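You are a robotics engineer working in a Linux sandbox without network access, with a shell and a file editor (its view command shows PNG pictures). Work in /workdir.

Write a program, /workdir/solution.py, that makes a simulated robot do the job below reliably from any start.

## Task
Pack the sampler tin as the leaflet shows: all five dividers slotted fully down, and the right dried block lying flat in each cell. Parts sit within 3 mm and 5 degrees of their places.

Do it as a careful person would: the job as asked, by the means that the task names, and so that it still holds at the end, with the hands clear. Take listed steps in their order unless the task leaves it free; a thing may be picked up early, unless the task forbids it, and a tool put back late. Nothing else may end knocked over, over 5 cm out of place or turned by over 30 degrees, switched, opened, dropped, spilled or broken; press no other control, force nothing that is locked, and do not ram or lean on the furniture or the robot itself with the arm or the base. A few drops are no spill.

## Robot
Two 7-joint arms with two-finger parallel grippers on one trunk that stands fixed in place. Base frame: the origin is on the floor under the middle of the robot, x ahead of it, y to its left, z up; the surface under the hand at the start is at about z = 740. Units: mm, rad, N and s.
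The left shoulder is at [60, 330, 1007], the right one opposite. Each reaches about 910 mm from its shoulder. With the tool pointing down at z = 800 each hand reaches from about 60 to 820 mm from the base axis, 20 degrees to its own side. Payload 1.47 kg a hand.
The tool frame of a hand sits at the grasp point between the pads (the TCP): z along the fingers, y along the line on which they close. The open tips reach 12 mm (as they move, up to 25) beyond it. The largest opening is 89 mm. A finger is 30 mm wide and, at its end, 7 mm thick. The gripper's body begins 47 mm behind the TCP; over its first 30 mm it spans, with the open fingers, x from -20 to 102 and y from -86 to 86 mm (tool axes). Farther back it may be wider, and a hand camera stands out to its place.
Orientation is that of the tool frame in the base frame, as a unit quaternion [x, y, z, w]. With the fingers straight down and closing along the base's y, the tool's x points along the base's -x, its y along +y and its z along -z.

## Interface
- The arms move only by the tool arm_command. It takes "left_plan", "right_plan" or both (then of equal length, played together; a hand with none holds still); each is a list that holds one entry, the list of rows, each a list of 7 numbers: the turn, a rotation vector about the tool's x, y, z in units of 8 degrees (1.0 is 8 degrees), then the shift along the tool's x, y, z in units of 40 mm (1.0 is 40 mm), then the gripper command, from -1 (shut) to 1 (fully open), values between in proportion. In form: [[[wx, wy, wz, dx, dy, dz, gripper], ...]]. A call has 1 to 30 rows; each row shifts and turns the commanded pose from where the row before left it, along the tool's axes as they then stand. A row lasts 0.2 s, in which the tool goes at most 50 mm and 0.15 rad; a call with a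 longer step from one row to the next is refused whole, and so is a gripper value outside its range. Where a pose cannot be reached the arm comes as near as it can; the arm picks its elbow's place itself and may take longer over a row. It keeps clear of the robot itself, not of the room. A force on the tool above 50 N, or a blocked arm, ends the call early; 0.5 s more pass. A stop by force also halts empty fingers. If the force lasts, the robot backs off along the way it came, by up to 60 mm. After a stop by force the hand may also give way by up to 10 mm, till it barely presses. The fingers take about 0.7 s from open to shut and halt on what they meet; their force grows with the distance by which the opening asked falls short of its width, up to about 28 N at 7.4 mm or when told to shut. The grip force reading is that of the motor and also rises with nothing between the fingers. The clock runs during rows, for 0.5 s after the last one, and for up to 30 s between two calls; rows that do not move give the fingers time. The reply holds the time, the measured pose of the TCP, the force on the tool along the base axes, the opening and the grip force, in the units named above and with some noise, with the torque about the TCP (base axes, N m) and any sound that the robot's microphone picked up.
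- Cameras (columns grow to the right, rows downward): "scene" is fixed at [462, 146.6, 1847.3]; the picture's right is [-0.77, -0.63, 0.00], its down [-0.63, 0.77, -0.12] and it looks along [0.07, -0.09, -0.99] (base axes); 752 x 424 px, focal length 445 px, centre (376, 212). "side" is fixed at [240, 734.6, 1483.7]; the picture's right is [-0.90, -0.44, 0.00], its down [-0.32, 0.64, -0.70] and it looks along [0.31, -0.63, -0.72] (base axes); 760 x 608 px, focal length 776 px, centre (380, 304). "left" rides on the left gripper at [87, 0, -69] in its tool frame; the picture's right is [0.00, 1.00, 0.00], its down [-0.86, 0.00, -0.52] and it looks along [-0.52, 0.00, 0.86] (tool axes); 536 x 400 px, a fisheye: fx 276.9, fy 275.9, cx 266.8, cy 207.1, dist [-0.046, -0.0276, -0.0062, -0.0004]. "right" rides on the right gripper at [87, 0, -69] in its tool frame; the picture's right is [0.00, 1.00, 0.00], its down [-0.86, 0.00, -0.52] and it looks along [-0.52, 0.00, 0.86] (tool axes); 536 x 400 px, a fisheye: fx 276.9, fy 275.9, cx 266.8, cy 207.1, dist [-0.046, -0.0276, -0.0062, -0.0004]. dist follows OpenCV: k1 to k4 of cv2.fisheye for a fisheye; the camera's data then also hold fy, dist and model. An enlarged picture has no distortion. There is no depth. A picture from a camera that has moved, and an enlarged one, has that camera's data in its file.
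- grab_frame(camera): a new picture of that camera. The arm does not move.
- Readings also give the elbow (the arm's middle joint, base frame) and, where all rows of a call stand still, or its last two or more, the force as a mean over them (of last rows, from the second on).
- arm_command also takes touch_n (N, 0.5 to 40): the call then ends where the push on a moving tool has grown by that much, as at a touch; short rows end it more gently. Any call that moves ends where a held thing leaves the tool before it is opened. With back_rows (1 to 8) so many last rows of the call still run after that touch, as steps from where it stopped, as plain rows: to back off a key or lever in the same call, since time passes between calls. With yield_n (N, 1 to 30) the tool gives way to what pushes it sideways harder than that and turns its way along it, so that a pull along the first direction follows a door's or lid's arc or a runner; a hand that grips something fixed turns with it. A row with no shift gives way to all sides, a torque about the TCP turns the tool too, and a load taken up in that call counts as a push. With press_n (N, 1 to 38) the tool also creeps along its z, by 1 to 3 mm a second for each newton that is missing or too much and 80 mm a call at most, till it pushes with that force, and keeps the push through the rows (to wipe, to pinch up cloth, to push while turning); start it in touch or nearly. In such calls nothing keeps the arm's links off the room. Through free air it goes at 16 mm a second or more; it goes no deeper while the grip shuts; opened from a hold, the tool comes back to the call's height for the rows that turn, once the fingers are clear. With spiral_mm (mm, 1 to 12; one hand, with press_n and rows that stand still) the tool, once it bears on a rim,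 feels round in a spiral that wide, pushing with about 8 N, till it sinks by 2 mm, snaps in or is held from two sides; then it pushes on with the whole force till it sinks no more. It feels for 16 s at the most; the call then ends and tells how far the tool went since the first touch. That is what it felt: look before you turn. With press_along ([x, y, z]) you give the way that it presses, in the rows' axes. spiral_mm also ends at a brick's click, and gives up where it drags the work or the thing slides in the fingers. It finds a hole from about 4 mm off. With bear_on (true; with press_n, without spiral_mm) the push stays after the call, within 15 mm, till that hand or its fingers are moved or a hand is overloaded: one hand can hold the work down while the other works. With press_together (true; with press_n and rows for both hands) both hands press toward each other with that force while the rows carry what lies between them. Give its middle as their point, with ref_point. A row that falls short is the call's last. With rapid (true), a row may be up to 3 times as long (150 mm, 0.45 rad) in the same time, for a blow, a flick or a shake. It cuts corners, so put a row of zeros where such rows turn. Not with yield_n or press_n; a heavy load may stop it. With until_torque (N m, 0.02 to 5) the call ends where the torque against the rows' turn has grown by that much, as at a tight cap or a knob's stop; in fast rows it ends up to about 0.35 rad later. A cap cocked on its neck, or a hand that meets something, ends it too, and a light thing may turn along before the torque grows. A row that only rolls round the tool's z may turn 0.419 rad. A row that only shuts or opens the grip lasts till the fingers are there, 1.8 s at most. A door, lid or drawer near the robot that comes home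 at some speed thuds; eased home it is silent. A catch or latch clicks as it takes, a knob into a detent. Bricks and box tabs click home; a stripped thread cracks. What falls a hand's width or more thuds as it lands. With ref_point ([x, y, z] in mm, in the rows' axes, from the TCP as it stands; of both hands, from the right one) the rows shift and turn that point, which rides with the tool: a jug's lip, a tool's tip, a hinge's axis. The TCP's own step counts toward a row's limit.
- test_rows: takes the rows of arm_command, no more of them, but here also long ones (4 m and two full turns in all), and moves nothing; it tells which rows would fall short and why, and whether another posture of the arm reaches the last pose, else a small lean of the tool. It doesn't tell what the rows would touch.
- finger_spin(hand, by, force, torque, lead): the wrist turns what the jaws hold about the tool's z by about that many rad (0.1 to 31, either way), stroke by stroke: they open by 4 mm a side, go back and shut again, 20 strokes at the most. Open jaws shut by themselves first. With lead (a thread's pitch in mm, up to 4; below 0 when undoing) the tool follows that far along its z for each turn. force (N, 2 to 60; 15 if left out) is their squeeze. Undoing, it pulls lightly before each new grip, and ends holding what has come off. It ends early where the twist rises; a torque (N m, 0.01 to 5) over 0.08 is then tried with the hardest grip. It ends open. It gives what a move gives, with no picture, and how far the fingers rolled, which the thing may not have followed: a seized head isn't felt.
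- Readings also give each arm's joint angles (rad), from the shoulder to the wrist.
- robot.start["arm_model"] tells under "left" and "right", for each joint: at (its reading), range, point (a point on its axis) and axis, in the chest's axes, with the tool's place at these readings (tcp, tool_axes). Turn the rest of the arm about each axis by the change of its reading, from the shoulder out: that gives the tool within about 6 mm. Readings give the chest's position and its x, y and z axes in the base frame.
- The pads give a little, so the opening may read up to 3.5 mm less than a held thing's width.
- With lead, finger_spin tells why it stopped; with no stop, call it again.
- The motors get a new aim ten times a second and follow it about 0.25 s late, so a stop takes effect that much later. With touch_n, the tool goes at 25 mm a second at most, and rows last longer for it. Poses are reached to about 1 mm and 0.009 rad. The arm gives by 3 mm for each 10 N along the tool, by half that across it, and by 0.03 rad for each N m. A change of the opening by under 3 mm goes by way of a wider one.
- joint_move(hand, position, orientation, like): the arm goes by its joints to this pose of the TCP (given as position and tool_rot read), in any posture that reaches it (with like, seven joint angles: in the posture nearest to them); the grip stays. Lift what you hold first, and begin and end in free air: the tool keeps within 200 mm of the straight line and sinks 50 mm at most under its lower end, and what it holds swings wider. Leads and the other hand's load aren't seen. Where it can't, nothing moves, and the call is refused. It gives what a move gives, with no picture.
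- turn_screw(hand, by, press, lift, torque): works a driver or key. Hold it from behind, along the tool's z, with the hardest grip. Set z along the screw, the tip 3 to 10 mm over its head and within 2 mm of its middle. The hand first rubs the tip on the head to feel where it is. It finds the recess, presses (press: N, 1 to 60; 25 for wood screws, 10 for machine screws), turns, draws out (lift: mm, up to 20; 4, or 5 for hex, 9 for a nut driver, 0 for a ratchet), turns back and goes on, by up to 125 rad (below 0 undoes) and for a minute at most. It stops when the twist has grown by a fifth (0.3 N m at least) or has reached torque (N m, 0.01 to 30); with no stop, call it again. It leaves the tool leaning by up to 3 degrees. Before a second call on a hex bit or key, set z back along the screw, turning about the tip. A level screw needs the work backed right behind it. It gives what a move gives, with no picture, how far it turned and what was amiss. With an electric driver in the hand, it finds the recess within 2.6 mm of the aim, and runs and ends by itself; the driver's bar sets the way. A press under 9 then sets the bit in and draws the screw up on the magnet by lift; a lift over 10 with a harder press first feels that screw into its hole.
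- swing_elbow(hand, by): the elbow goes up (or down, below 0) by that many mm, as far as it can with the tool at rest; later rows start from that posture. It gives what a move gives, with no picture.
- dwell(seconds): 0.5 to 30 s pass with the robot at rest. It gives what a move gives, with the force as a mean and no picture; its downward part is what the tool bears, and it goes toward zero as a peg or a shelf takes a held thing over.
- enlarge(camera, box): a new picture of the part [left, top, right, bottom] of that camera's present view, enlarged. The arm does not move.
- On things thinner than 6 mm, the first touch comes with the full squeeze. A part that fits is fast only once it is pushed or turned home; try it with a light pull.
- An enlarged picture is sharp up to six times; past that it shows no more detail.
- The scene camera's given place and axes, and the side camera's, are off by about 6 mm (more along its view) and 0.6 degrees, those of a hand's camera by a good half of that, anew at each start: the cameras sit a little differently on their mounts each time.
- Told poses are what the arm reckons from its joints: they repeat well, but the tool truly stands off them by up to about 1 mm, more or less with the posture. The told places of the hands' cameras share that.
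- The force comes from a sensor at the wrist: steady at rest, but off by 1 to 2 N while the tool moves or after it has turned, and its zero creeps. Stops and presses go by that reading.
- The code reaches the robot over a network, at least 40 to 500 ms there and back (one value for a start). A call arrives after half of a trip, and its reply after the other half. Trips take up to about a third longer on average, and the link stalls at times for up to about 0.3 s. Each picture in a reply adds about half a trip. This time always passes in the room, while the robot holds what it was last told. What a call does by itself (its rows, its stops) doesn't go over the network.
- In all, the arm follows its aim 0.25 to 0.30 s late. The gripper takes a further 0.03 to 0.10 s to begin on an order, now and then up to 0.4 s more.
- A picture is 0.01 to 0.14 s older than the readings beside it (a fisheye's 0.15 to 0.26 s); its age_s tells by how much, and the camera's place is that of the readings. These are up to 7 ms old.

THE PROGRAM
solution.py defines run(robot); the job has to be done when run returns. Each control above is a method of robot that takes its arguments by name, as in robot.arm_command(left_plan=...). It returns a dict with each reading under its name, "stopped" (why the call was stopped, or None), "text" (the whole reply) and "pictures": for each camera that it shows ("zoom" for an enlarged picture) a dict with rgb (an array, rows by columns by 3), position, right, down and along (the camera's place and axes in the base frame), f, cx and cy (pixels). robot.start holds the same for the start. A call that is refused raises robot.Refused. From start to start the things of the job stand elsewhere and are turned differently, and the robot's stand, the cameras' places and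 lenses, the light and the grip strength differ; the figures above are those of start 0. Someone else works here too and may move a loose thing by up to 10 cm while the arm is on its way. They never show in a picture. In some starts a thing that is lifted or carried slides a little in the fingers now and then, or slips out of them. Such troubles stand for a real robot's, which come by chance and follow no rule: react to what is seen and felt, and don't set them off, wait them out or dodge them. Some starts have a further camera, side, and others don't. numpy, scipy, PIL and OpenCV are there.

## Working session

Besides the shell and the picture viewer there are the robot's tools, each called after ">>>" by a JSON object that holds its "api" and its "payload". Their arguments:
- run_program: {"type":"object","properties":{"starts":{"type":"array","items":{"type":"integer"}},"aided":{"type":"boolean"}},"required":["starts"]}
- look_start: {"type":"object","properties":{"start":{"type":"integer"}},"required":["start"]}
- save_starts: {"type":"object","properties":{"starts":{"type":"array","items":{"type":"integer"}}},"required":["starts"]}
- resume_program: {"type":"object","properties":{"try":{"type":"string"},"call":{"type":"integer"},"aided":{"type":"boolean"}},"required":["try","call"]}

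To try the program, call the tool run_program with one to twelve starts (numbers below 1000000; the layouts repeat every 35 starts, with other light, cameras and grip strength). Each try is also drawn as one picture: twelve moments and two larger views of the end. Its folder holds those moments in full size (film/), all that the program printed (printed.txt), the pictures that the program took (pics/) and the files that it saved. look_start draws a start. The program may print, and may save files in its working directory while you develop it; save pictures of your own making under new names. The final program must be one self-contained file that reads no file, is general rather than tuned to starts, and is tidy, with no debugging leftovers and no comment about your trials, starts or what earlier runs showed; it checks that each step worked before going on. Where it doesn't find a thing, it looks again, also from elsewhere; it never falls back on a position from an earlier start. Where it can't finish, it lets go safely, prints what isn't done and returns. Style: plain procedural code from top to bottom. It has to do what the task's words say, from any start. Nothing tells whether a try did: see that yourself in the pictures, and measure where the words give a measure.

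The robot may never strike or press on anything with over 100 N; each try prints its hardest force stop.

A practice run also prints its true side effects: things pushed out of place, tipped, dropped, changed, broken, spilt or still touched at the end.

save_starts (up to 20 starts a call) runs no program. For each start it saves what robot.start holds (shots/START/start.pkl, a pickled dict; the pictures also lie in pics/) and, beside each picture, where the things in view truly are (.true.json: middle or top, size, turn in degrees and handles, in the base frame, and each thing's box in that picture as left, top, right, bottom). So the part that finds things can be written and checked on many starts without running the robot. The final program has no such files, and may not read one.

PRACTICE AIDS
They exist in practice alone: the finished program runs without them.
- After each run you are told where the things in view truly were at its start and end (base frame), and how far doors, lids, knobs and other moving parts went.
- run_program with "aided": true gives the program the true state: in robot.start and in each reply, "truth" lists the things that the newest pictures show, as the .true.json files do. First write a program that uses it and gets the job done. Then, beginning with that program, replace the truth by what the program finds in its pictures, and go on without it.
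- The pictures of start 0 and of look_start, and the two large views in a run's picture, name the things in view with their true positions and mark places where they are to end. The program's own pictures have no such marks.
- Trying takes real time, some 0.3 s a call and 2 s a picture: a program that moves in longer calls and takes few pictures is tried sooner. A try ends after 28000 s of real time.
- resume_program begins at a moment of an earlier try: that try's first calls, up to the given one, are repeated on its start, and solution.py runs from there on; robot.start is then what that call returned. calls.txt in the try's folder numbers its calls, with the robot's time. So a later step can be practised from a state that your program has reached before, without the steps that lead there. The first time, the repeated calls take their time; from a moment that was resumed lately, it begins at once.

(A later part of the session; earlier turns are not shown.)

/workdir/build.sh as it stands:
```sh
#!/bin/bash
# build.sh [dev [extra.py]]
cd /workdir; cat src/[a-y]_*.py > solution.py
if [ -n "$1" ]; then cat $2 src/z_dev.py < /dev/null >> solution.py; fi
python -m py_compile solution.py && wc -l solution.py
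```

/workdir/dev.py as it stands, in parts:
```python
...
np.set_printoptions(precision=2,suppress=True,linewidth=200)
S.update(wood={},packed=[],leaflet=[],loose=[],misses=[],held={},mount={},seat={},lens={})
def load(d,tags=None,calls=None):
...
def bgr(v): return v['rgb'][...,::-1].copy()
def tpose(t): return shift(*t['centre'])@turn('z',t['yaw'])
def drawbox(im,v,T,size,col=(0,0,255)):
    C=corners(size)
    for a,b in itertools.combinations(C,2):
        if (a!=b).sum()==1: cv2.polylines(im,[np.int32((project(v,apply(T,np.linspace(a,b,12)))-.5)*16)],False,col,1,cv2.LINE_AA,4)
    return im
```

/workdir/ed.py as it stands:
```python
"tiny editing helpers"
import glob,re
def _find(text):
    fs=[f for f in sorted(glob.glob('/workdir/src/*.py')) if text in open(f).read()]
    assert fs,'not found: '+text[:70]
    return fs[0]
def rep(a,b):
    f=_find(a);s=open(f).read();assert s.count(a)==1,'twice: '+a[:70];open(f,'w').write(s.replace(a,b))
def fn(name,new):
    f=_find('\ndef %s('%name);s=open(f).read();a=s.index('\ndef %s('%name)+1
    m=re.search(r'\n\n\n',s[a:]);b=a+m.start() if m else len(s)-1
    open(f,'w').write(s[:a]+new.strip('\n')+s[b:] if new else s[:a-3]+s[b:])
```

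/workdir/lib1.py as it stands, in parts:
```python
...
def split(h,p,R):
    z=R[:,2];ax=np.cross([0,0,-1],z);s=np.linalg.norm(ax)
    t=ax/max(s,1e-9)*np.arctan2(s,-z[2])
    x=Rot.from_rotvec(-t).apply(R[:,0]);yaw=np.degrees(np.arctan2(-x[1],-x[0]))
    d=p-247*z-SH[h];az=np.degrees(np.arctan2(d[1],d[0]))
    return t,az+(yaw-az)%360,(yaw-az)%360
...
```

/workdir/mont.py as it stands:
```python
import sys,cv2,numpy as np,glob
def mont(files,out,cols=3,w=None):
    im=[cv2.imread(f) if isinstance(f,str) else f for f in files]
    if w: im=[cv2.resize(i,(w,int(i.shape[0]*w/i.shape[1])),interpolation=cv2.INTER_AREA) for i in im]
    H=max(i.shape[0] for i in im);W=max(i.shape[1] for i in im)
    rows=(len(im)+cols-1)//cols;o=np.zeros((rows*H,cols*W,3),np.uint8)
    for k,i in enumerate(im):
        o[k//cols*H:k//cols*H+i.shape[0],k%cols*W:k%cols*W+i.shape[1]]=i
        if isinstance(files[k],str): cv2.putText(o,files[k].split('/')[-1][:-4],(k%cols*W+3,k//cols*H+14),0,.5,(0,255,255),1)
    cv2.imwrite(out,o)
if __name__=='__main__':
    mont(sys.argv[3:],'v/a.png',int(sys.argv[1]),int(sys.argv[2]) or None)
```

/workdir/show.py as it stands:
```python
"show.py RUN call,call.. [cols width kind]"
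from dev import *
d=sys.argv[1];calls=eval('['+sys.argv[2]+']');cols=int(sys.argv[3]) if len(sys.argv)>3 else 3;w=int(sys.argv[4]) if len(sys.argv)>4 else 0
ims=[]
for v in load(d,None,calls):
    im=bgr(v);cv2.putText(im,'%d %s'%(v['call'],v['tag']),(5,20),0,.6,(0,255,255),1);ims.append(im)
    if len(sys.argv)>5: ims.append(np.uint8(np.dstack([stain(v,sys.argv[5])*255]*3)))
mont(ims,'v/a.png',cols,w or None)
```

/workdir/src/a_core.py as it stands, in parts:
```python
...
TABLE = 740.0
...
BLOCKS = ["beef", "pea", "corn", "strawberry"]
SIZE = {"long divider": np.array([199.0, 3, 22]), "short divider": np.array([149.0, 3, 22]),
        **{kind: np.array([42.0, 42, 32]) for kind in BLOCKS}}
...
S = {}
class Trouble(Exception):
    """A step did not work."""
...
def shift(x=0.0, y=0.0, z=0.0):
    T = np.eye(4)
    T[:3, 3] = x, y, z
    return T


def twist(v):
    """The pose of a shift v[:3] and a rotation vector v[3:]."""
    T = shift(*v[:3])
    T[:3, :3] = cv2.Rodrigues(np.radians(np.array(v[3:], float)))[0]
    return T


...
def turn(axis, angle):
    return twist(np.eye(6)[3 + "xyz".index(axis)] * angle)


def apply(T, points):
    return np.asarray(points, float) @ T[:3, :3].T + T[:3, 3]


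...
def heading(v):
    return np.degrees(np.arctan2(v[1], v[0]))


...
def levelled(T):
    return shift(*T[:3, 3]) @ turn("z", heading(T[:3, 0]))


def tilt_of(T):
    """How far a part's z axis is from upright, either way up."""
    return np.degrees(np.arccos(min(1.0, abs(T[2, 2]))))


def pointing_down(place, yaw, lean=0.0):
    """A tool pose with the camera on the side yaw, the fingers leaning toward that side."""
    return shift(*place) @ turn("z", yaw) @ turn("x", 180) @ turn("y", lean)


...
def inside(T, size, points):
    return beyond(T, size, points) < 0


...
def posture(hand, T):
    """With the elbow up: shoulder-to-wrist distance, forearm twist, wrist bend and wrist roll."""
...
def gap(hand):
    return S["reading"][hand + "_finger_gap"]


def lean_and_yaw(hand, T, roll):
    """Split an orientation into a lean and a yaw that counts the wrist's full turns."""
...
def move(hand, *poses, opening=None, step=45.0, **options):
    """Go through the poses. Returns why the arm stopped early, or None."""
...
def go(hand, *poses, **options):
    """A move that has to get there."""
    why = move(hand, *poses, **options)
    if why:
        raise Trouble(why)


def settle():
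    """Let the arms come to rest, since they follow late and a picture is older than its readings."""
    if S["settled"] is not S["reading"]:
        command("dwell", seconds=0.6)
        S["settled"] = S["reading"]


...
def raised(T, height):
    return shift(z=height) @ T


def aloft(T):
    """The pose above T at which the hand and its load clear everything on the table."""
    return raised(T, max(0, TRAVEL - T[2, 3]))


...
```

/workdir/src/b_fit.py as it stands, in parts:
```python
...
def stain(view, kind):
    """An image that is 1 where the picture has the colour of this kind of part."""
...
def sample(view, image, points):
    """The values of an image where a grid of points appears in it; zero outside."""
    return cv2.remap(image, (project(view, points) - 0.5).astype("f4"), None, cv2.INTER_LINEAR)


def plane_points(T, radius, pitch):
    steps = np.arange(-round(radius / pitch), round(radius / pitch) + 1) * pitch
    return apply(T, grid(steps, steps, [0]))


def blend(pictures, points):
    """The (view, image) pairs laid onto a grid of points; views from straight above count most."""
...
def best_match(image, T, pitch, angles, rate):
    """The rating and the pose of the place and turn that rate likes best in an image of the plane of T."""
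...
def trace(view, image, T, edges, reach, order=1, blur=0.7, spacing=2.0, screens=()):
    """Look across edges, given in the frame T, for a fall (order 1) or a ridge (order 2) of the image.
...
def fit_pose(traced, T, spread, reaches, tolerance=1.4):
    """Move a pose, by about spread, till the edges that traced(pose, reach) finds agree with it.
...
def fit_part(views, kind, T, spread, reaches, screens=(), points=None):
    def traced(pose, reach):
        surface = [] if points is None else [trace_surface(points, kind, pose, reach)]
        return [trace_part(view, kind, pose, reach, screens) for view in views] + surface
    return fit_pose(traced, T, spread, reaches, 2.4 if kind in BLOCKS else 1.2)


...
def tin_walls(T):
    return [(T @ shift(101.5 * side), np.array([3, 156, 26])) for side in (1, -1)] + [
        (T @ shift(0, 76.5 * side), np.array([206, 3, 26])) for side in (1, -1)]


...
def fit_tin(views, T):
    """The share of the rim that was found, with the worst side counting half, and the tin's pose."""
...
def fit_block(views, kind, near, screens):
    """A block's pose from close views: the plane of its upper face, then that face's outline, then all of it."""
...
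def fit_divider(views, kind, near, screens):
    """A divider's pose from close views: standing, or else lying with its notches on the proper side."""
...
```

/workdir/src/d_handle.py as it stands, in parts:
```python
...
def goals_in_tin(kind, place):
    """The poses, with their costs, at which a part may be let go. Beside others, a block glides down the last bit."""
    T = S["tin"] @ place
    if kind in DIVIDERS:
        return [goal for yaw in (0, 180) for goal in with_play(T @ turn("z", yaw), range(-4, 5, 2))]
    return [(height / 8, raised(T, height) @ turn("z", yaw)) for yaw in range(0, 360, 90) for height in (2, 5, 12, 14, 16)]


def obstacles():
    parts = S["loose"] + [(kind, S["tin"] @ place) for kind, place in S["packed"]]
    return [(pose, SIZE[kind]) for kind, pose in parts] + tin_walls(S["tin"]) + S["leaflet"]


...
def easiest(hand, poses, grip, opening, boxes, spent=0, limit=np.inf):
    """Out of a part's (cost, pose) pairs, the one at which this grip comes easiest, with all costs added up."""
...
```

```bash
cd /workdir && grep -h "/180\|/179" runs/016_*/log.txt | cut -c1-110 | head -20; python show.py runs/016_start4 '*range(661,673),*range(709,721),*range(736,748),*range(769,781)' 6 300
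```

```text
 830 1375 fit_block beef 1.0 [429.5  -0.3 756. ] ERR [ 0.5 -0.3 -0. ] 0.3 tilt 0.6/180
 863 1419 fit_block beef 0.94 [536.2 135.6 765.2] ERR [ 0.2 -0.4  0.2] 0.4 tilt 1.0/180
1373 2206 fit_block corn 1.0 [429.7  -2.1 755.2] ERR [-1.3  0.9 -0.8] 0.4 tilt 1.1/180
1408 2257 fit_block corn 0.99 [637.9  14.6 764.2] ERR [-1.1  0.6 -0.8] -0.2 tilt 0.4/180
1699 2682 fit_block beef 0.93 [536.4 135.2 765.4] ERR [ 0.4 -0.8  0.4] 0.6 tilt 1.0/180
1762 2758 fit_block corn 0.99 [639.3  13.7 765.4] ERR [ 0.3 -0.3  0.4] -0.1 tilt 0.0/180
 747 1027 fit_block beef 1.0 [429.8   0.3 756.3] ERR [-0.2 -0.7  0.3] 0.3 tilt 0.4/180
 780 1071 fit_block beef 0.82 [593.6  86.4 764.8] ERR [-0.4 -0.6 -0.2] -3.8 tilt 0.5/180
1528 2015 fit_block beef 0.82 [594.7  86.6 765.3] ERR [ 0.7 -0.4  0.3] 1.7 tilt 1.2/180
1018 1721 fit_block beef 0.98 [733.8 185.9 764.6] ERR [-0.2 -0.1 -0.4] -0.8 tilt 0.7/180
1217 2016 fit_block beef 0.99 [429.9  -0.5 756. ] ERR [-0.1  0.5 -0. ] 0.1 tilt 1.8/180
1248 2059 fit_block beef 0.98 [571.2 103.8 764.6] ERR [ 0.2 -0.2 -0.4] -0.1 tilt 0.6/180
1858 2980 fit_block beef 0.97 [733.7 185.7 765. ] ERR [-0.3 -0.3  0. ] -0.5 tilt 0.1/180
1894 3021 fit_block beef 0.98 [571.4 103.1 764.4] ERR [-0.6  0.1 -0.6] -0.4 tilt 0.5/180
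 908 1341 fit_block beef 1.0 [429.2   0.6 755.8] ERR [ 0.2  0.6 -0.2] 0.1 tilt 0.6/180
 970 1429 fit_block beef 1.0 [488.6  15.6 756.1] ERR [0.6 0.6 0.1] 0.8 tilt 1.0/180
1003 1471 fit_block beef 0.99 [671.1  57.8 764.8] ERR [ 1.1  0.8 -0.2] -0.1 tilt 0.4/180
1727 2401 fit_block beef 0.98 [671.2  57.8 764.7] ERR [ 1.2  0.8 -0.3] -0.0 tilt 0.6/180
```

View /workdir/v/a.png

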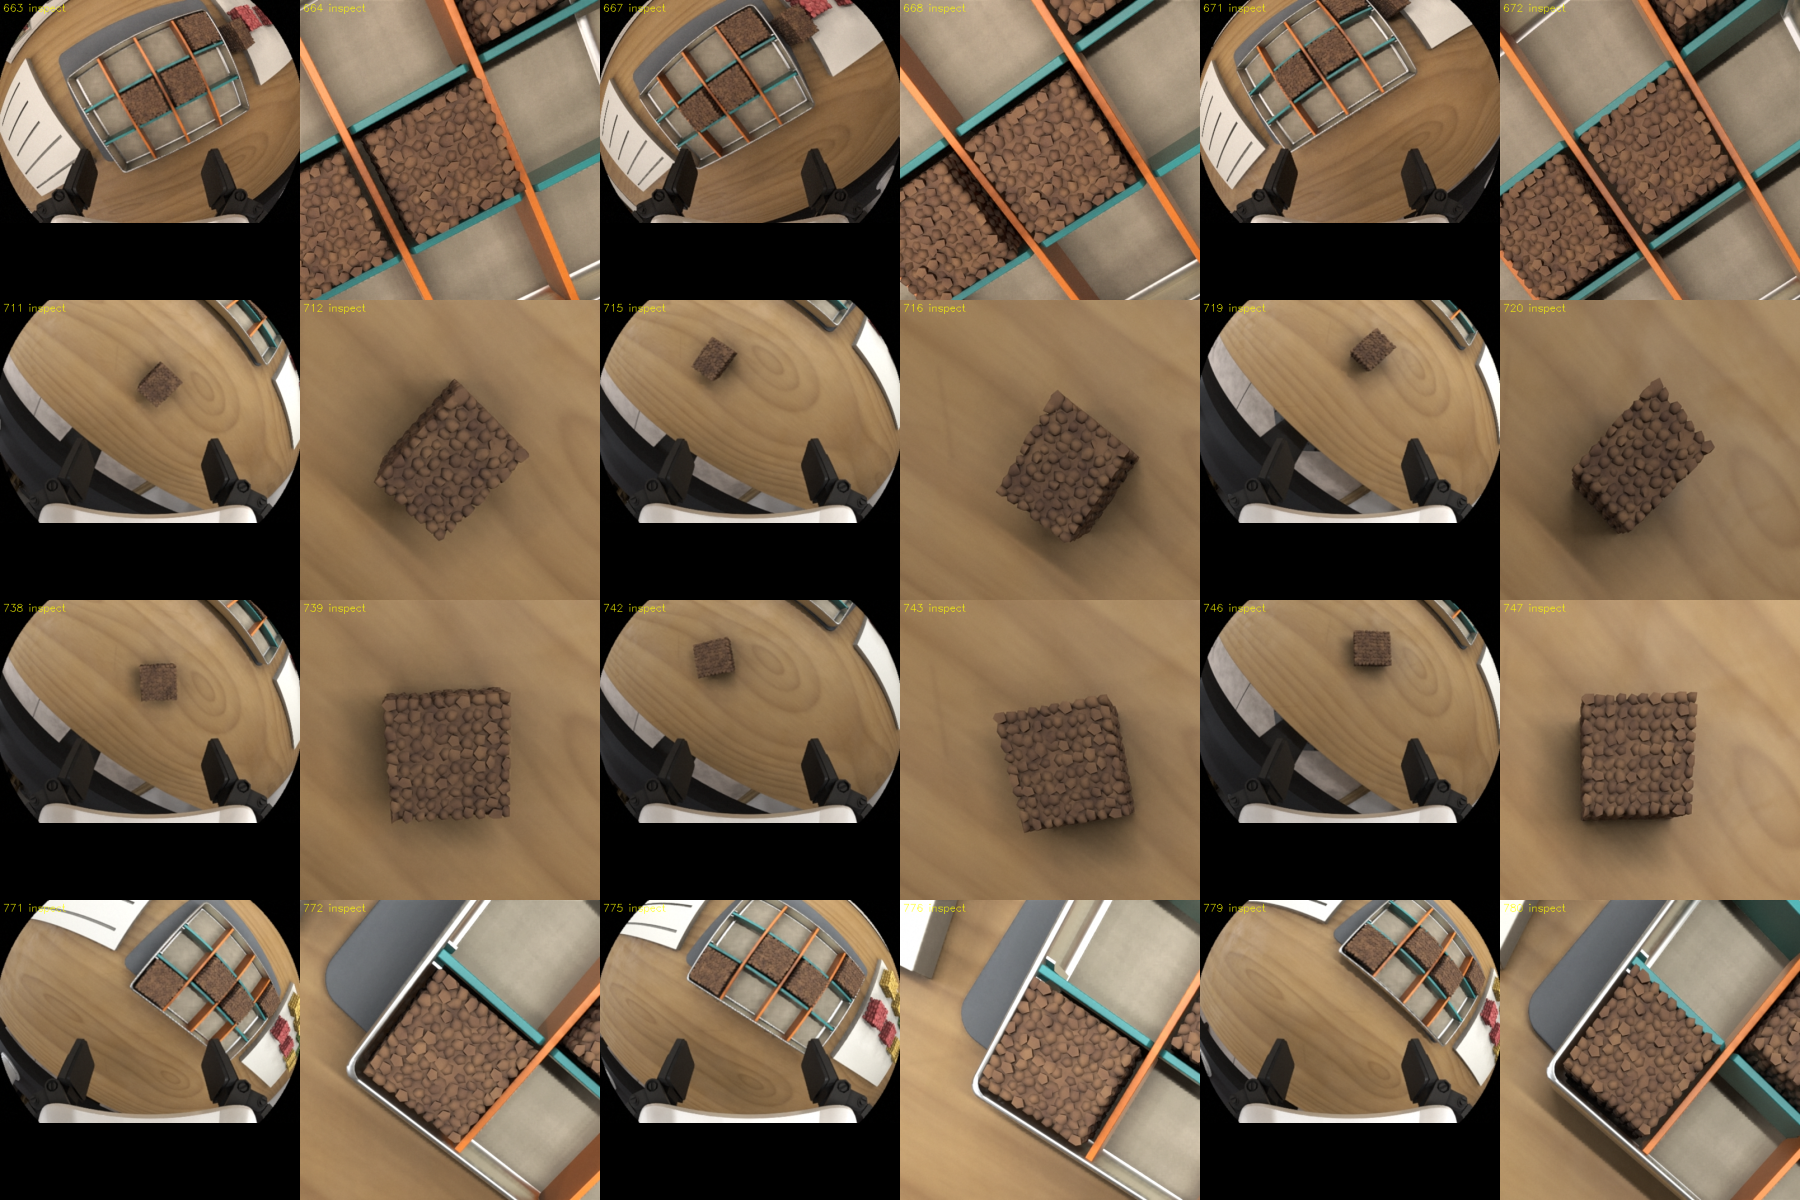

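```bash
cd /workdir && cat > st.py <<'EOF'
import sys,re,numpy as np,glob
E={}
for d in sys.argv[1:]:
    for l in open(d+'/log.txt'):
        m=re.search(r'(\d+) +\d+ fit_block (\w+) (\S+) \[(.*?)\] ERR \[(.*?)\] (\S+) tilt (\S+)/(\d+)',l)
        if m and abs(float(m[4].split()[2])-765)<1.5 and int(m[8])%180<3:
            e=[float(x) for x in m[5].split()]+[float(m[6]),float(m[3])];E.setdefault(m[2],[]).append(e)
            if abs(e[3])>2 or e[4]<.8: print(d,m[1],m[2],e)
for k,e in E.items(): e=np.array(e);print(k,len(e),'rms',np.sqrt((e**2).mean(0)).round(2),'max',abs(e).max(0))
EOF
python st.py runs/016_* runs/012_* | tail -22; ls runs/016_start4; tail -5 runs/016_start4/printed.txt; grep -A8 "UNSEATED [pb]" runs/016_start3/log.txt | grep -v fit_tin| cut -c1-140
```

```text
runs/016_start4 780 beef [-0.4, -0.6, -0.2, -3.8, 0.82]
runs/016_start4 1471 strawberry [-0.6, -1.0, 0.3, 2.3, 0.83]
runs/016_start4 1630 strawberry [-0.7, -0.6, 0.4, 3.2, 0.81]
runs/016_start54 1618 strawberry [0.5, 1.2, 0.6, 1.1, 0.78]
runs/016_start54 1835 strawberry [0.6, 1.0, 0.1, 1.3, 0.77]
runs/012_start11 975 strawberry [0.1, -1.1, 0.0, -2.2, 0.9]
runs/012_start7 966 beef [-1.7, -1.2, -0.2, -7.7, 1.0]
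beef 93 rms [0.63 0.76 0.48 1.06 0.97] max [1.7 1.8 1.3 7.7 1. ]
corn 81 rms [0.54 0.73 0.56 0.6  0.94] max [1.4 1.7 1.4 1.7 1. ]
strawberry 37 rms [0.74 0.74 0.59 1.04 0.9 ] max [2.  1.4 1.3 3.2 1. ]
calls.txt
film
film.png
log.pkl
log.txt
pics
printed.txt
solution.py
          UNSEATED pea [ 1.   2.8 -0.   0.1  0.1 -1.4]
1144 1861 nudge
      ! 1147 nudge stopped in row 12 (left hand): the force on the tool changed (804.2, 0.4)
1161 1886 fit_block pea 0.98 [554.3  90.3 764.1] 
          SEATED pea [ 0.1  0.8 -0.1  0.2  0.1 -0.6]
1176 1906 fit_block corn 0.99 [ 637.1 -336.8  771.5] ERR [ 0.1 -0.8  0.5] -0.4 tilt 0.5/0
1176 1906 pick_up corn right cost 3.0 lean 10 off 0 tilt 10
1187 1927 close_on 42.0 9.8
--
          UNSEATED beef [-2.9 -1.4  0.1  0.  -0.  -0.8]
1668 2639 nudge
      ! 1673 nudge stopped in row 15 (right hand): the force on the tool change (805.4, 1.2)
1687 2668 fit_block beef 0.99 [620.2  61.4 764.7] ERR [ 0.2 -0.6 -0.3] -0.0 tilt 0.8/0
          SEATED beef [-0.6 -0.5 -0.   0.1  0.1 -0. ]
1699 2682 fit_block beef 0.93 [536.4 135.2 765.4] ERR [ 0.4 -0.8  0.4] 0.6 tilt 1.0/180
          SEATED beef [ 0.6 -0.6  0.2  0.1  0.2  0.7]
```

```bash
cd /workdir && cat > t13.py <<'EOF'
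from dev import *
import re
def case(d,c,kind,p=None):
    V=load(d,['inspect'],range(c-14,c+1));L=pickle.load(open(d+'/log.pkl','rb'));st=L[c-1][2]['state'];S.update(tin=st['tin'],packed=st['packed'])
    close=[v for v in V if 'dist' not in v][-3:];wide=[v for v in V if 'dist' in v][-3:]
    if p is None: p=np.array(re.search(r'\n\s*%d +\d+ fit_block \w+ \S+ \[(.*?)\]'%c,open(d+'/log.txt').read())[1].split(),float)
    S['tin']=fit_tin(wide,S['tin'])[1]
    scr=tin_walls(S["tin"]) + [(S["tin"] @ place, SIZE[name]) for name, place in S["packed"]]
    return close,wide,scr,p
if __name__=='__main__':
  ims=[]
  for d,c,kind in (('runs/016_start4',780,'beef'),('runs/016_start4',1630,'strawberry'),('runs/012_start7',966,'beef')):
    close,wide,scr,p=case(d,c,kind)
    sh,T=fit_block(close,kind,shift(*p),scr);flat=raised(levelled(T),7-(T-S['tin'])[2,3]);s2,T2=fit_part(close, kind, flat, [3, 3, 0.3, 0.1, 0.1, 3], (5, 3, 3), scr)
    t=min([t for t in close[-1]['truth'] if kind in t['name']],key=lambda t:norm(t['centre']-p));print(sh,heading(T[:3,0])%90,s2,heading(T2[:3,0])%90,t['yaw']%90,t['tilt'],t['centre'])
    for v in close:
        ims+=[drawbox(bgr(v),v,T2,SIZE[kind],(0,255,0)),np.uint8(np.dstack([stain(v,kind)*255]*3))]
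  mont(ims,'v/a.png',6,300)
EOF
python t13.py
```

```text
0.8179012345679012 87.24194197164861 0.8134556574923547 0.6128512022616621 1.0 180 [594.0, 87.0, 765.0]
0.8080495356037152 3.1597681513391365 0.845679012345679 2.2688810324418967 0.0 0 [595.0, -65.0, 765.0]
0.9939393939393939 71.3889343875515 0.990909090909091 71.22818241091296 71.0 0 [517.0, 76.0, 765.0]
```

View /workdir/v/a.png

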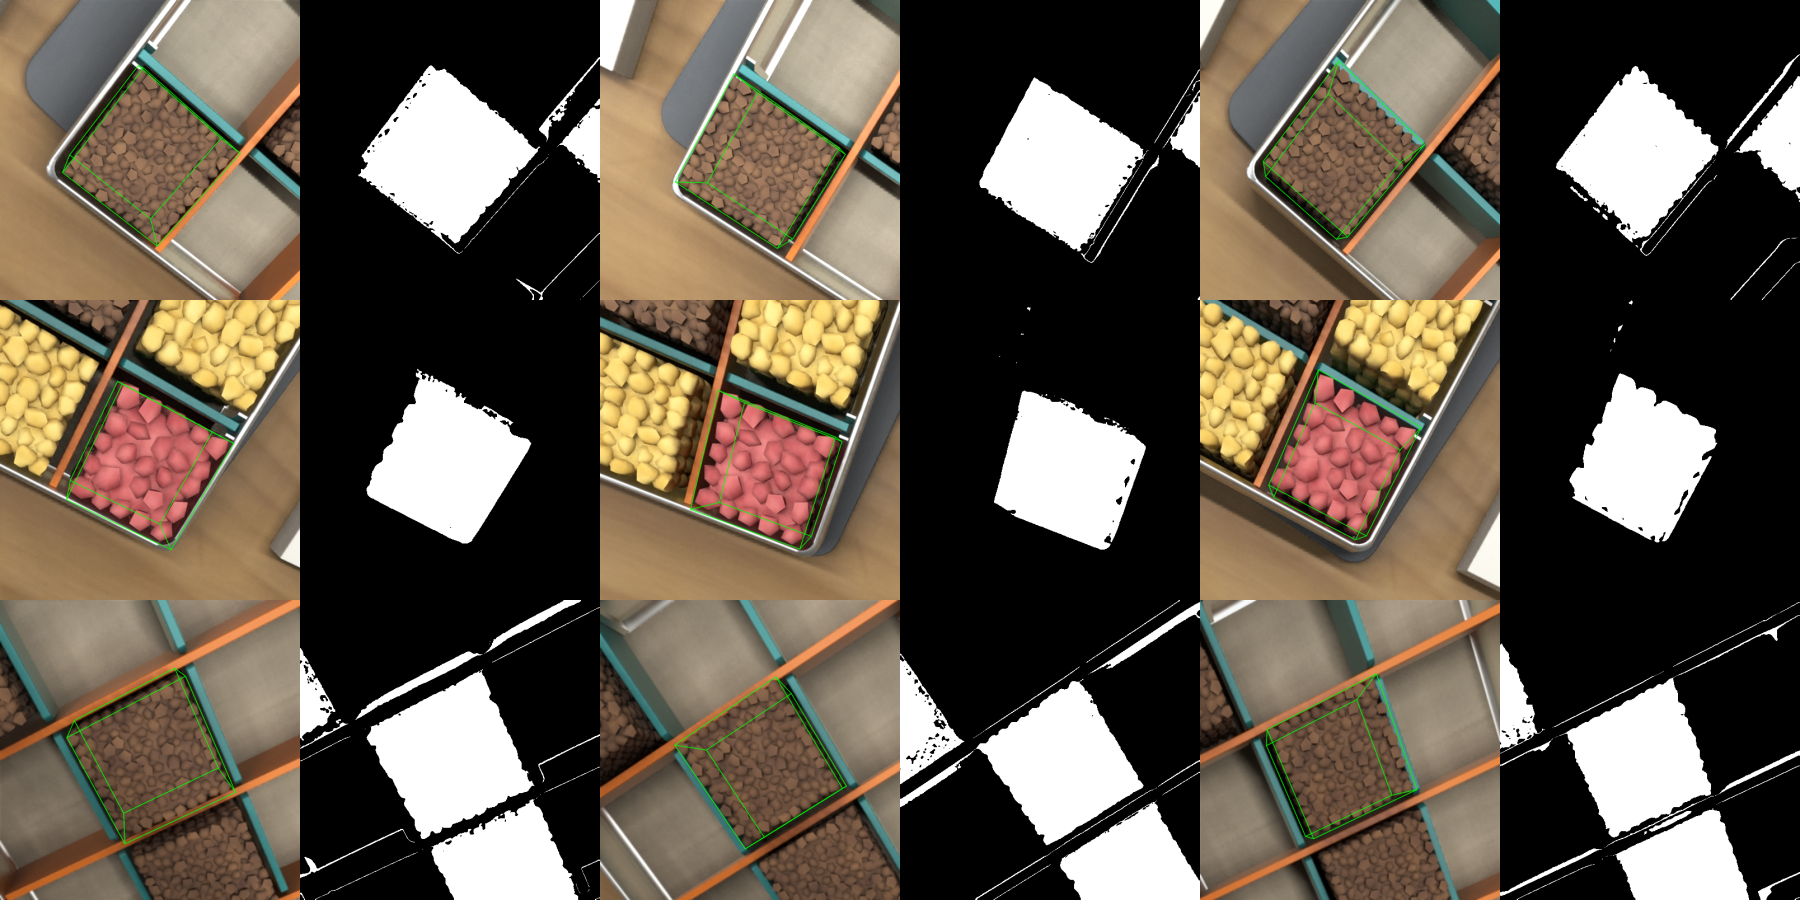

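```bash
cd /workdir && cat > t14.py <<'EOF'
from dev import *
import re,os
if not os.path.exists('seat.pkl'):
  C=[]
  for d in sorted(glob.glob('runs/016_*'))+['runs/012_start11','runs/012_start7','runs/012_start8']:
    L=pickle.load(open(d+'/log.pkl','rb'));rows=[]
    for l in open(d+'/log.txt'):
        m=re.search(r'(\d+) +\d+ fit_block (\w+) (\S+) \[(.*?)\] ERR \[(.*?)\] (\S+) tilt (\S+)/(\d+)',l)
        if m and abs(float(m[4].split()[2])-765)<1.5 and int(m[8])%180<3: rows.append(m)
    rows=rows[:10];A=load(d,['inspect'],{c for m in rows for c in range(int(m[1])-14,int(m[1])+1)})
    for m in rows:
        c=int(m[1]);V=[v for v in A if c-15<v['call']<=c];st=L[c-1][2]['state'];S.update(tin=st['tin'],packed=st['packed'])
        close=[v for v in V if 'dist' not in v][-3:];wide=[v for v in V if 'dist' in v][-3:]
        tin=fit_tin(wide,S['tin'])[1]
        for v in close: stain(v,m[2]);v['colours']=v['colours'].astype('u1')
        C.append((d,c,m[2],np.array(m[4].split(),float),close,tin,st['packed'],wide[-1]['truth']))
  pickle.dump(C,open('seat.pkl','wb'))
C=pickle.load(open('seat.pkl','rb'))
def top(views,kind,T,level,half,h,close=0):
    ims=[]
    for v in views:
        g=cv2.GaussianBlur(v['rgb'].max(-1).astype('f4'),(0,0),1.5)
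        im=stain(v,kind)*(g>level*np.median(sample(v,g,plane_points(T@shift(z=14),15,1))))
        if close: im=cv2.morphologyEx(im,cv2.MORPH_CLOSE,cv2.getStructuringElement(cv2.MORPH_ELLIPSE,(close,close)))
        ims.append(im)
    edges=[apply(turn('z',a),[[half,-half+2,h],[half,half-2,h],[1,0,0]]) for a in (0,90,180,270)]
    return fit_pose(lambda P,r:[trace(v,im,P,edges,r,spacing=1) for v,im in zip(views,ims)],T,[3,3,.3,.1,.1,6],(5,4,4),2.4)
R={};rng=np.random.default_rng(0)
for d,c,kind,p,close,tin,packed,truth in C:
    S.update(tin=tin,packed=packed);scr=tin_walls(tin) + [(tin @ place, SIZE[name]) for name, place in packed]
    t=tpose(min([t for t in truth if kind in t['name']],key=lambda t:norm(t['centre']-p)));tt=tpose([t for t in truth if 'tin' in t['name']][0])
    flat=shift(*p[:2],tin[2,3]+7)@turn('z',heading(t[:3,0])+rng.normal()*2)
    for name,f in (('old',lambda:fit_part(close, kind, flat, [3, 3, 0.3, 0.1, 0.1, 3], (5, 3, 3), scr)),('.4',lambda:top(close,kind,flat,.4,20,13.5)),('.55',lambda:top(close,kind,flat,.55,19.8,13.5)),('.7',lambda:top(close,kind,flat,.7,19.6,13.5)),('.7c',lambda:top(close,kind,flat,.7,20,13.5,25)),('.55c',lambda:top(close,kind,flat,.55,20.2,13.5,25))):
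        s,T=f();R.setdefault((kind,name),[]).append([norm(((T-tin)-(t-tt))[:2,3]),(heading(T[:3,0])-heading(t[:3,0])+45)%90-45,s])
for k,e in R.items(): e=np.array(e);print(k,len(e),np.sqrt((e**2).mean(0)),abs(e).max(0)[:2],e[:,2].min().round(2))
EOF
python t14.py
```

```text
('beef', 'old') 31 [0.65 0.46 0.96] [1.2  1.05] 0.81
('beef', '.4') 31 [0.66 0.42 0.99] [1.96 0.95] 0.92
('beef', '.55') 31 [0.71 0.39 1.  ] [1.82 0.77] 0.95
('beef', '.7') 31 [0.75 0.51 1.  ] [1.64 0.94] 0.98
('beef', '.7c') 31 [1.04 0.44 0.84] [3.64 1.19] 0.65
('beef', '.55c') 31 [1.27 0.48 0.79] [3.51 1.11] 0.63
('corn', 'old') 27 [0.75 0.49 0.94] [1.38 1.26] 0.86
('corn', '.4') 27 [0.66 0.45 0.99] [1.23 1.09] 0.96
('corn', '.55') 27 [0.64 0.45 1.  ] [1.43 1.2 ] 0.99
('corn', '.7') 27 [0.67 0.43 0.99] [1.42 1.27] 0.98
('corn', '.7c') 27 [0.65 0.33 1.  ] [1.23 0.63] 1.0
('corn', '.55c') 27 [0.65 0.34 1.  ] [1.14 0.69] 0.99
('strawberry', 'old') 12 [0.94 0.98 0.9 ] [1.53 2.06] 0.78
('strawberry', '.4') 12 [0.66 0.32 0.98] [1.38 0.61] 0.97
('strawberry', '.55') 12 [0.68 0.32 0.95] [1.31 0.58] 0.94
('strawberry', '.7') 12 [0.68 0.32 0.91] [1.32 0.68] 0.9
('strawberry', '.7c') 12 [0.67 0.34 1.  ] [1.25 0.67] 1.0
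('strawberry', '.55c') 12 [0.65 0.31 1.  ] [1.29 0.61] 0.97
```

```bash
cd /workdir && rm seat.pkl; grep -h "^ *! .*held thing" runs/0{07,08,09,10,11,12,16}_*/log.txt | sed 's/stopped in//; s/hand): the held.*(/(/' | awk '{printf "%s/r%s/%s  ", $3,$5,$7}'; echo; cat > t15.py <<'EOF'
import pickle,glob,numpy as np,sys
for d in sys.argv[1:]:
    L=pickle.load(open(d+'/log.pkl','rb'));last=None;o=[]
    for i,(n,k,r,tag) in enumerate(L):
        for t in r.get('truth') or []:
            if 'tin' in t['name']:
                c=np.array(t['centre'])
                if last is not None and np.linalg.norm(c-last)>2.5: o.append((i+1,tag,(c-last).tolist()))
                last=c
    print(d[5:],o)
print({t['name'] for n,k,r,tag in L for t in r.get('truth') or []})
EOF
python t15.py runs/01[126]_* | cut -c1-200
```

```text
put_in/r1/(866.1,  put_in/r8/(864.6,  pick_up/r1/(801.4,  pick_up/r1/(799.9,  pick_up/r2/(800.9,  pick_up/r2/(811.7,  put_in/r9/(865.6,  put_in/r8/(865.1,  pick_up/r1/(802.0,  pick_up/r1/(801.5,  pick_up/r1/(801.0,  pick_up/r1/(802.2,  
011_start1 []
011_start11 [(110, 'put_in', [1.0, 3.0, 0.0])]
011_start18 []
011_start41 []
011_start48 [(182, 'let_go', [-11.0, 0.0, 0.0]), (269, 'let_go', [-12.0, 0.0, 0.0])]
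012_start11 []
012_start15 []
012_start16 []
012_start19 []
012_start2 []
012_start48 [(609, 'put_in', [1.0, -6.0, 0.0])]
012_start7 [(521, 'put_in', [-3.0, -3.0, 0.0]), (532, 'put_in', [-5.0, 0.0, 0.0]), (543, 'put_in', [-6.0, 1.0, 0.0]), (554, 'put_in', [-6.0, 0.0, 0.0]), (704, 'put_in', [3.0, -1.0, 0.0])]
012_start8 []
016_start3 [(272, 'put_in', [3.0, 2.0, 0.0]), (480, 'put_in', [2.0, 2.0, 0.0])]
016_start4 []
016_start50 []
016_start54 []
{'sampler tin', 'dried beef block', 'dried strawberry block', 'dried corn block', 'short divider', 'long divider'}
```

```bash
cd /workdir && cat > tru.py <<'EOF'
import pickle,sys
L=pickle.load(open(sys.argv[1]+'/log.pkl','rb'));last=None
for i in range(int(sys.argv[3])-1,int(sys.argv[4])):
    n,k,r,tag=L[i];o=[(*map(int,t['centre']),int(t['yaw']),int(t['tilt'])) for t in r.get('truth') or [] if any(w in t['name'] for w in sys.argv[2].split(','))]
    if o!=last: print(i+1,n[:3],tag,*o,(r.get('stopped') or '')[28:70])
    last=o
EOF
python tru.py runs/016_start3 tin,long 236 280; python tru.py runs/016_start3 tin,short 468 486;  python tru.py runs/016_start50 tin,long 180 206
```

```text
236 arm pick_up (604, 82, 758, -66, 0) (615, 158, 772, 144, 90) (596, 107, 763, 136, 87) 
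237 arm pick_up (604, 82, 758, -66, 0) (615, 158, 772, 144, 90) (595, 105, 763, 136, 90) 
239 arm pick_up (604, 82, 758, -66, 0) (615, 158, 772, 144, 90) (594, 105, 786, 136, 90) 
240 arm pick_up (604, 82, 758, -66, 0) (615, 158, 772, 144, 90) (595, 106, 842, 136, 90) 
241 arm stand_up (604, 82, 758, -66, 0) (615, 158, 772, 144, 90) (449, -2, 886, -180, 46) 
250 arm stand_up (604, 82, 758, -66, 0) (615, 158, 772, 144, 90) (449, -2, 886, -180, 45) 
252 arm put_in (604, 82, 758, -66, 0) (615, 158, 772, 144, 90) (626, 93, 842, 114, 0) 
253 dwe put_in (604, 82, 758, -66, 0) (615, 158, 772, 144, 90) (626, 93, 841, 114, 0) 
255 arm put_in (604, 82, 758, -66, 0) (615, 158, 772, 144, 90) (627, 93, 789, 114, 0) 
257 arm put_in (604, 82, 758, -66, 0) (615, 158, 772, 144, 90) (626, 94, 788, 114, 0) 
259 arm put_in (604, 82, 758, -66, 0) (615, 158, 772, 144, 90) (626, 94, 775, 114, 9) : the force on the tool changed by as much
260 arm put_in (605, 80, 758, -67, 0) (629, 168, 772, 140, 90) (625, 95, 771, 114, 7) 
261 arm put_in (605, 80, 758, -67, 0) (629, 168, 772, 140, 90) (626, 100, 834, 115, 8) 
264 arm put_in (605, 80, 758, -67, 0) (629, 168, 772, 140, 90) (627, 98, 783, 115, 8) 
265 dwe put_in (605, 80, 758, -67, 0) (629, 168, 772, 140, 90) (627, 98, 782, 115, 8) 
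266 arm put_in (605, 80, 758, -67, 0) (629, 168, 772, 140, 90) (627, 93, 788, 114, 7) 
270 arm put_in (605, 80, 758, -67, 0) (629, 168, 772, 140, 90) (628, 92, 789, 113, 7) 
271 arm put_in (605, 80, 758, -67, 0) (629, 168, 772, 140, 90) (629, 91, 771, 113, 6) ): the force on the tool changed by as muc
272 arm put_in (608, 82, 758, -67, 0) (632, 170, 772, 140, 90) (631, 91, 760, 113, 0) : it sank and bears again, or is held from
468 dwe pick_up (608, 82, 758, -67, 0) (607, 83, 760, -157, 1) (628, 37, 760, -157, 0) (720, 364, 758, -91, 0) 
469 arm pick_up (608, 82, 758, -67, 0) (607, 83, 760, -157, 1) (628, 37, 760, -157, 0) (719, 364, 778, -91, 0) 
470 arm pick_up (608, 82, 758, -67, 0) (607, 83, 760, -157, 1) (628, 37, 760, -157, 0) (720, 363, 844, -91, 0) 
471 arm put_in (608, 82, 758, -67, 0) (607, 83, 760, -157, 1) (628, 37, 760, -157, 0) (588, 129, 845, -156, 0) 
472 dwe put_in (608, 82, 758, -67, 0) (607, 83, 760, -157, 1) (628, 37, 760, -157, 0) (588, 129, 844, -156, 0) 
474 arm measure_tin (608, 82, 758, -67, 0) (607, 83, 760, -157, 1) (628, 37, 760, -157, 0) (555, 107, 877, 156, 16) 
475 dwe measure_tin (608, 82, 758, -67, 0) (607, 83, 760, -157, 1) (628, 37, 760, -157, 0) (555, 106, 877, 156, 16) 
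477 arm put_in (608, 82, 758, -67, 0) (607, 83, 760, -157, 1) (628, 37, 760, -157, 0) (589, 130, 793, -157, 0) 
479 arm put_in (609, 83, 758, -67, 0) (608, 83, 760, -157, 0) (629, 37, 760, -157, 0) (588, 129, 779, -156, 0) : the force on the tool changed by as much
480 arm put_in (611, 85, 758, -68, 0) (611, 85, 760, -157, 1) (630, 38, 760, -157, 1) (593, 132, 760, -157, 0) 
481 arm let_go (611, 85, 758, -68, 0) (611, 85, 760, -158, 1) (630, 38, 760, -158, 0) (593, 132, 760, -157, 0) 
180 dwe inspect (652, 146, 758, 173, 0) (656, 170, 760, 173, 0) (592, 440, 758, -80, 0) 
189 arm pick_up (652, 146, 758, 173, 0) (656, 170, 760, 173, 0) (591, 439, 758, -80, 1) 
190 dwe pick_up (652, 146, 758, 173, 0) (656, 170, 760, 173, 0) (592, 439, 758, -80, 1) 
191 arm pick_up (652, 146, 758, 173, 0) (656, 170, 760, 173, 0) (591, 439, 778, -80, 0) 
192 arm pick_up (652, 146, 758, 173, 0) (656, 170, 760, 173, 0) (592, 439, 841, -80, 0) 
193 arm put_in (652, 146, 758, 173, 0) (656, 170, 760, 173, 0) (651, 121, 843, 173, 0) 
194 dwe put_in (652, 146, 758, 173, 0) (656, 170, 760, 173, 0) (650, 121, 842, 173, 0) 
196 arm put_in (652, 146, 758, 173, 0) (656, 170, 760, 173, 0) (651, 121, 791, 173, 0) 
198 arm put_in (652, 146, 758, 173, 0) (656, 170, 760, 173, 0) (651, 120, 790, 173, 0) 
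200 arm put_in (653, 146, 758, 173, 0) (657, 170, 760, 173, 0) (651, 120, 772, 173, 5) : the force on the tool changed by as much
201 arm put_in (653, 145, 758, 173, 0) (657, 170, 760, 173, 0) (650, 120, 760, 173, 0) : it sank and bears again, or is held from
```

```bash
cd /workdir && sed -n '/SABOTAGE long divider 0.95/,/ 223 /p' runs/016_start3/log.txt | cut -c1-140; python show.py runs/016_start3 '*range(112,170)' 5 340
```

```text
trying again: SABOTAGE long divider 0.95
 143  236 fit_tin measure_tin 0.96 [ 0.6  0.4 -0.5] ERR [-1.1  0.4 -0.9] -0.5 tilt 0.0/0
 143  236 fit_tin measure_tin 0.96 [-0.4  0.4 -0.5] ERR [-1.1  0.4 -0.9] -0.5 tilt 0.0/0
 143  236 survey 2 3 4 2 4 2
 152  254 fit_tin inspect 0.8 [-0.4 -0.1 -0. ] ERR [-1.3  0.8 -1.4] -0.5 tilt 0.3/0
 161  266 fit_divider long divider 0.93 [585.1 365.7 756.7] ERR [-0.9 -1.3 -1.3] -0.3 tilt 0.0/0
 161  266 pick_up long divider left cost 0.1 lean 0 off 0 tilt 0
 170  284 close_on 2.7 25.9
trying again: SABOTAGE long divider 0.97
 211  350 fit_tin measure_tin 0.77 [ 0.7  1.2 -0.5] ERR [-0.9  0.6 -1. ] -0.5 tilt 0.1/0
 211  350 fit_tin measure_tin 0.77 [-0.3  0.2 -0.5] ERR [-0.9  0.6 -1. ] -0.5 tilt 0.1/0
 211  350 survey 2 3 4 2 4 2
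 220  369 fit_tin inspect 0.72 [-0.3 -0.5 -0. ] ERR [-1.5  0.7 -1.5] -0.5 tilt 0.2/0
 223  372 fit_tin measure_tin 0.79 [-0.1  0.1 -0. ] ERR [-0.9  0.8 -1.2] -0.5 tilt 0.1/0
```

View /workdir/v/a.png

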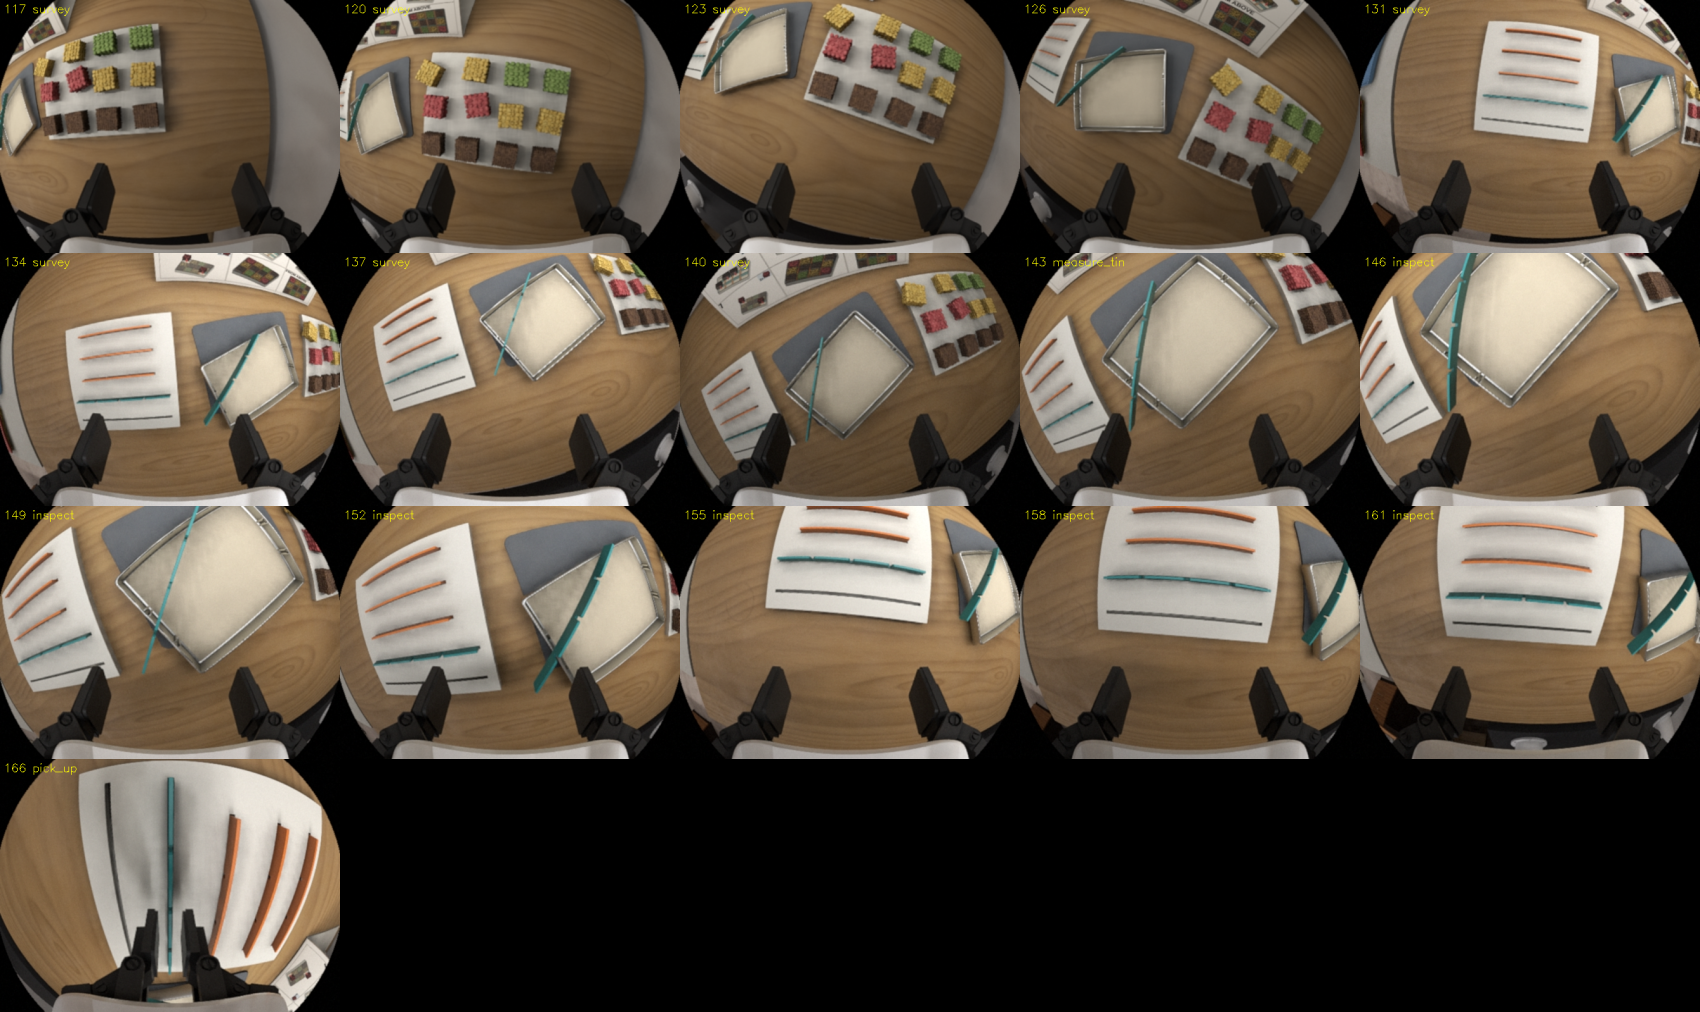

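```bash
cd /workdir && cat > e4.py <<'EOF'
from ed import *
fn('search_parts','''
def search_parts(views, kind, middle, radius):
    """The rough poses of the unpacked parts of a kind around middle. Missing ones may lie on top of other things."""
    block, (length, width, _) = kind in BLOCKS, SIZE[kind]
    taken, found = [S["tin"] @ place for name, place in S["packed"] if name == kind], []
    for height, most in ((20, 6), (42, sum(name == kind for name, _ in S["to do"]))):
        plane = shift(middle[0], middle[1], TABLE + height + 11 * block)
        spots = plane_points(plane, radius, 2)
        image = blend([(view, stain(view, kind)) for view in views], spots) * inside(shift(590, 40, TABLE), (600, 1220, 200), spots)
        image = image if block else cv2.dilate(image, None)
        while len(found) < most:
            for box in S["leaflet"] + [(pose, (length + 4, width + (4 if block else 24), 99)) for pose in taken + found]:
                image *= ~inside(*box, spots)
            rating, pose = best_match(image, plane, 2, range(0, 90, 9) if block else np.arange(0, 180, 1.5),
                                      lambda turned: cv2.blur(turned, (int(width / 2), int(length / 2))))
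            if rating < 0.5:
                break
            found.append(pose)
    return found
''')
EOF
python e4.py; sed -i 's/^S.update(wood={},/S["to do"]=steps();S.update(wood={},/' dev.py; cat > t16.py <<'EOF'
from dev import *
d='runs/016_start3';L=pickle.load(open(d+'/log.pkl','rb'));st=L[151][2]['state'];S.update(tin=st['tin'],leaflet=st['leaflet'])
V=load(d,['inspect'],range(144,153));kind='long divider'
P=search_parts(V,kind,(620,150),220);print([p[:3,3] for p in P],[(t['centre'],t['tilt']) for t in V[-1]['truth'] if kind in t['name']])
s,T=fit_divider(V,kind,min(P,key=lambda p:p[1,3]),tin_walls(S['tin']));print(s,T[:3,3],tilt_of(T))
V=load(d,['survey'],range(112,143));t=time.time();print([len(search_parts(V,k,(590,40),640)) for k in SIZE],time.time()-t)
EOF
python t16.py
cat > x_sab.py <<'EOF'


SAB_P, SAB_N = (0.35, 0.35), (2, 5)
_put_in0 = put_in
def put_in(hand, place):
    if "rng" not in S: S["rng"] = np.random.default_rng(); S["sab"] = [0, 0]
    rng = S["rng"]; kind, load = S["held"][hand]; b = int(kind in BLOCKS)
    if rng.random() < SAB_P[b] and S["sab"][b] < SAB_N[b] and S.get("lastsab") is not place:
        S["sab"][b] += 1; S["lastsab"] = place
        cost, goal = easiest(hand, goals_in_tin(kind, place), inv(load), 48 if b else 9, obstacles())
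        A, B = aloft(S["aim"][hand]), aloft(goal @ inv(load)); f = min(1, rng.uniform(0, 1.2) ** 0.35)
        a, c = (lean_and_yaw(hand, T, posture(hand, T)[3]) for T in (A, B))
        at = lambda f: (lambda v: twist(v[:6]) @ pointing_down([0, 0, 0], v[6]))(a + f * (c - a))
        go(hand, A, at(max(0, f - rng.uniform(0, 0.2)))); move(hand, at(f), opening=gap(hand) + 9); settle()
        raise Trouble("SABOTAGE %s %.2f" % (kind, f))
    return _put_in0(hand, place)
EOF
cat x_sab.py - > x_sabd.py <<'EOF'
SAB_P, SAB_N = (0.7, 0), (4, 0)
_steps0 = steps
def steps(): return _steps0()[:5]
EOF
rm -rf runs/*/pics runs/00[2-9]_*/log.pkl; ./build.sh dev x_sabd.py
```

```text
[array([582.36, 365.09, 760.  ]), array([615.74, 140.73, 760.  ])] [([609.0, 149.0, 782.0], 0), ([586.0, 367.0, 758.0], 0)]
0.9403973509933775 [608.54 148.48 780.55] 0.016398934059115786
[2, 3, 4, 2, 4, 2] 10.977327823638916
1294 solution.py
```

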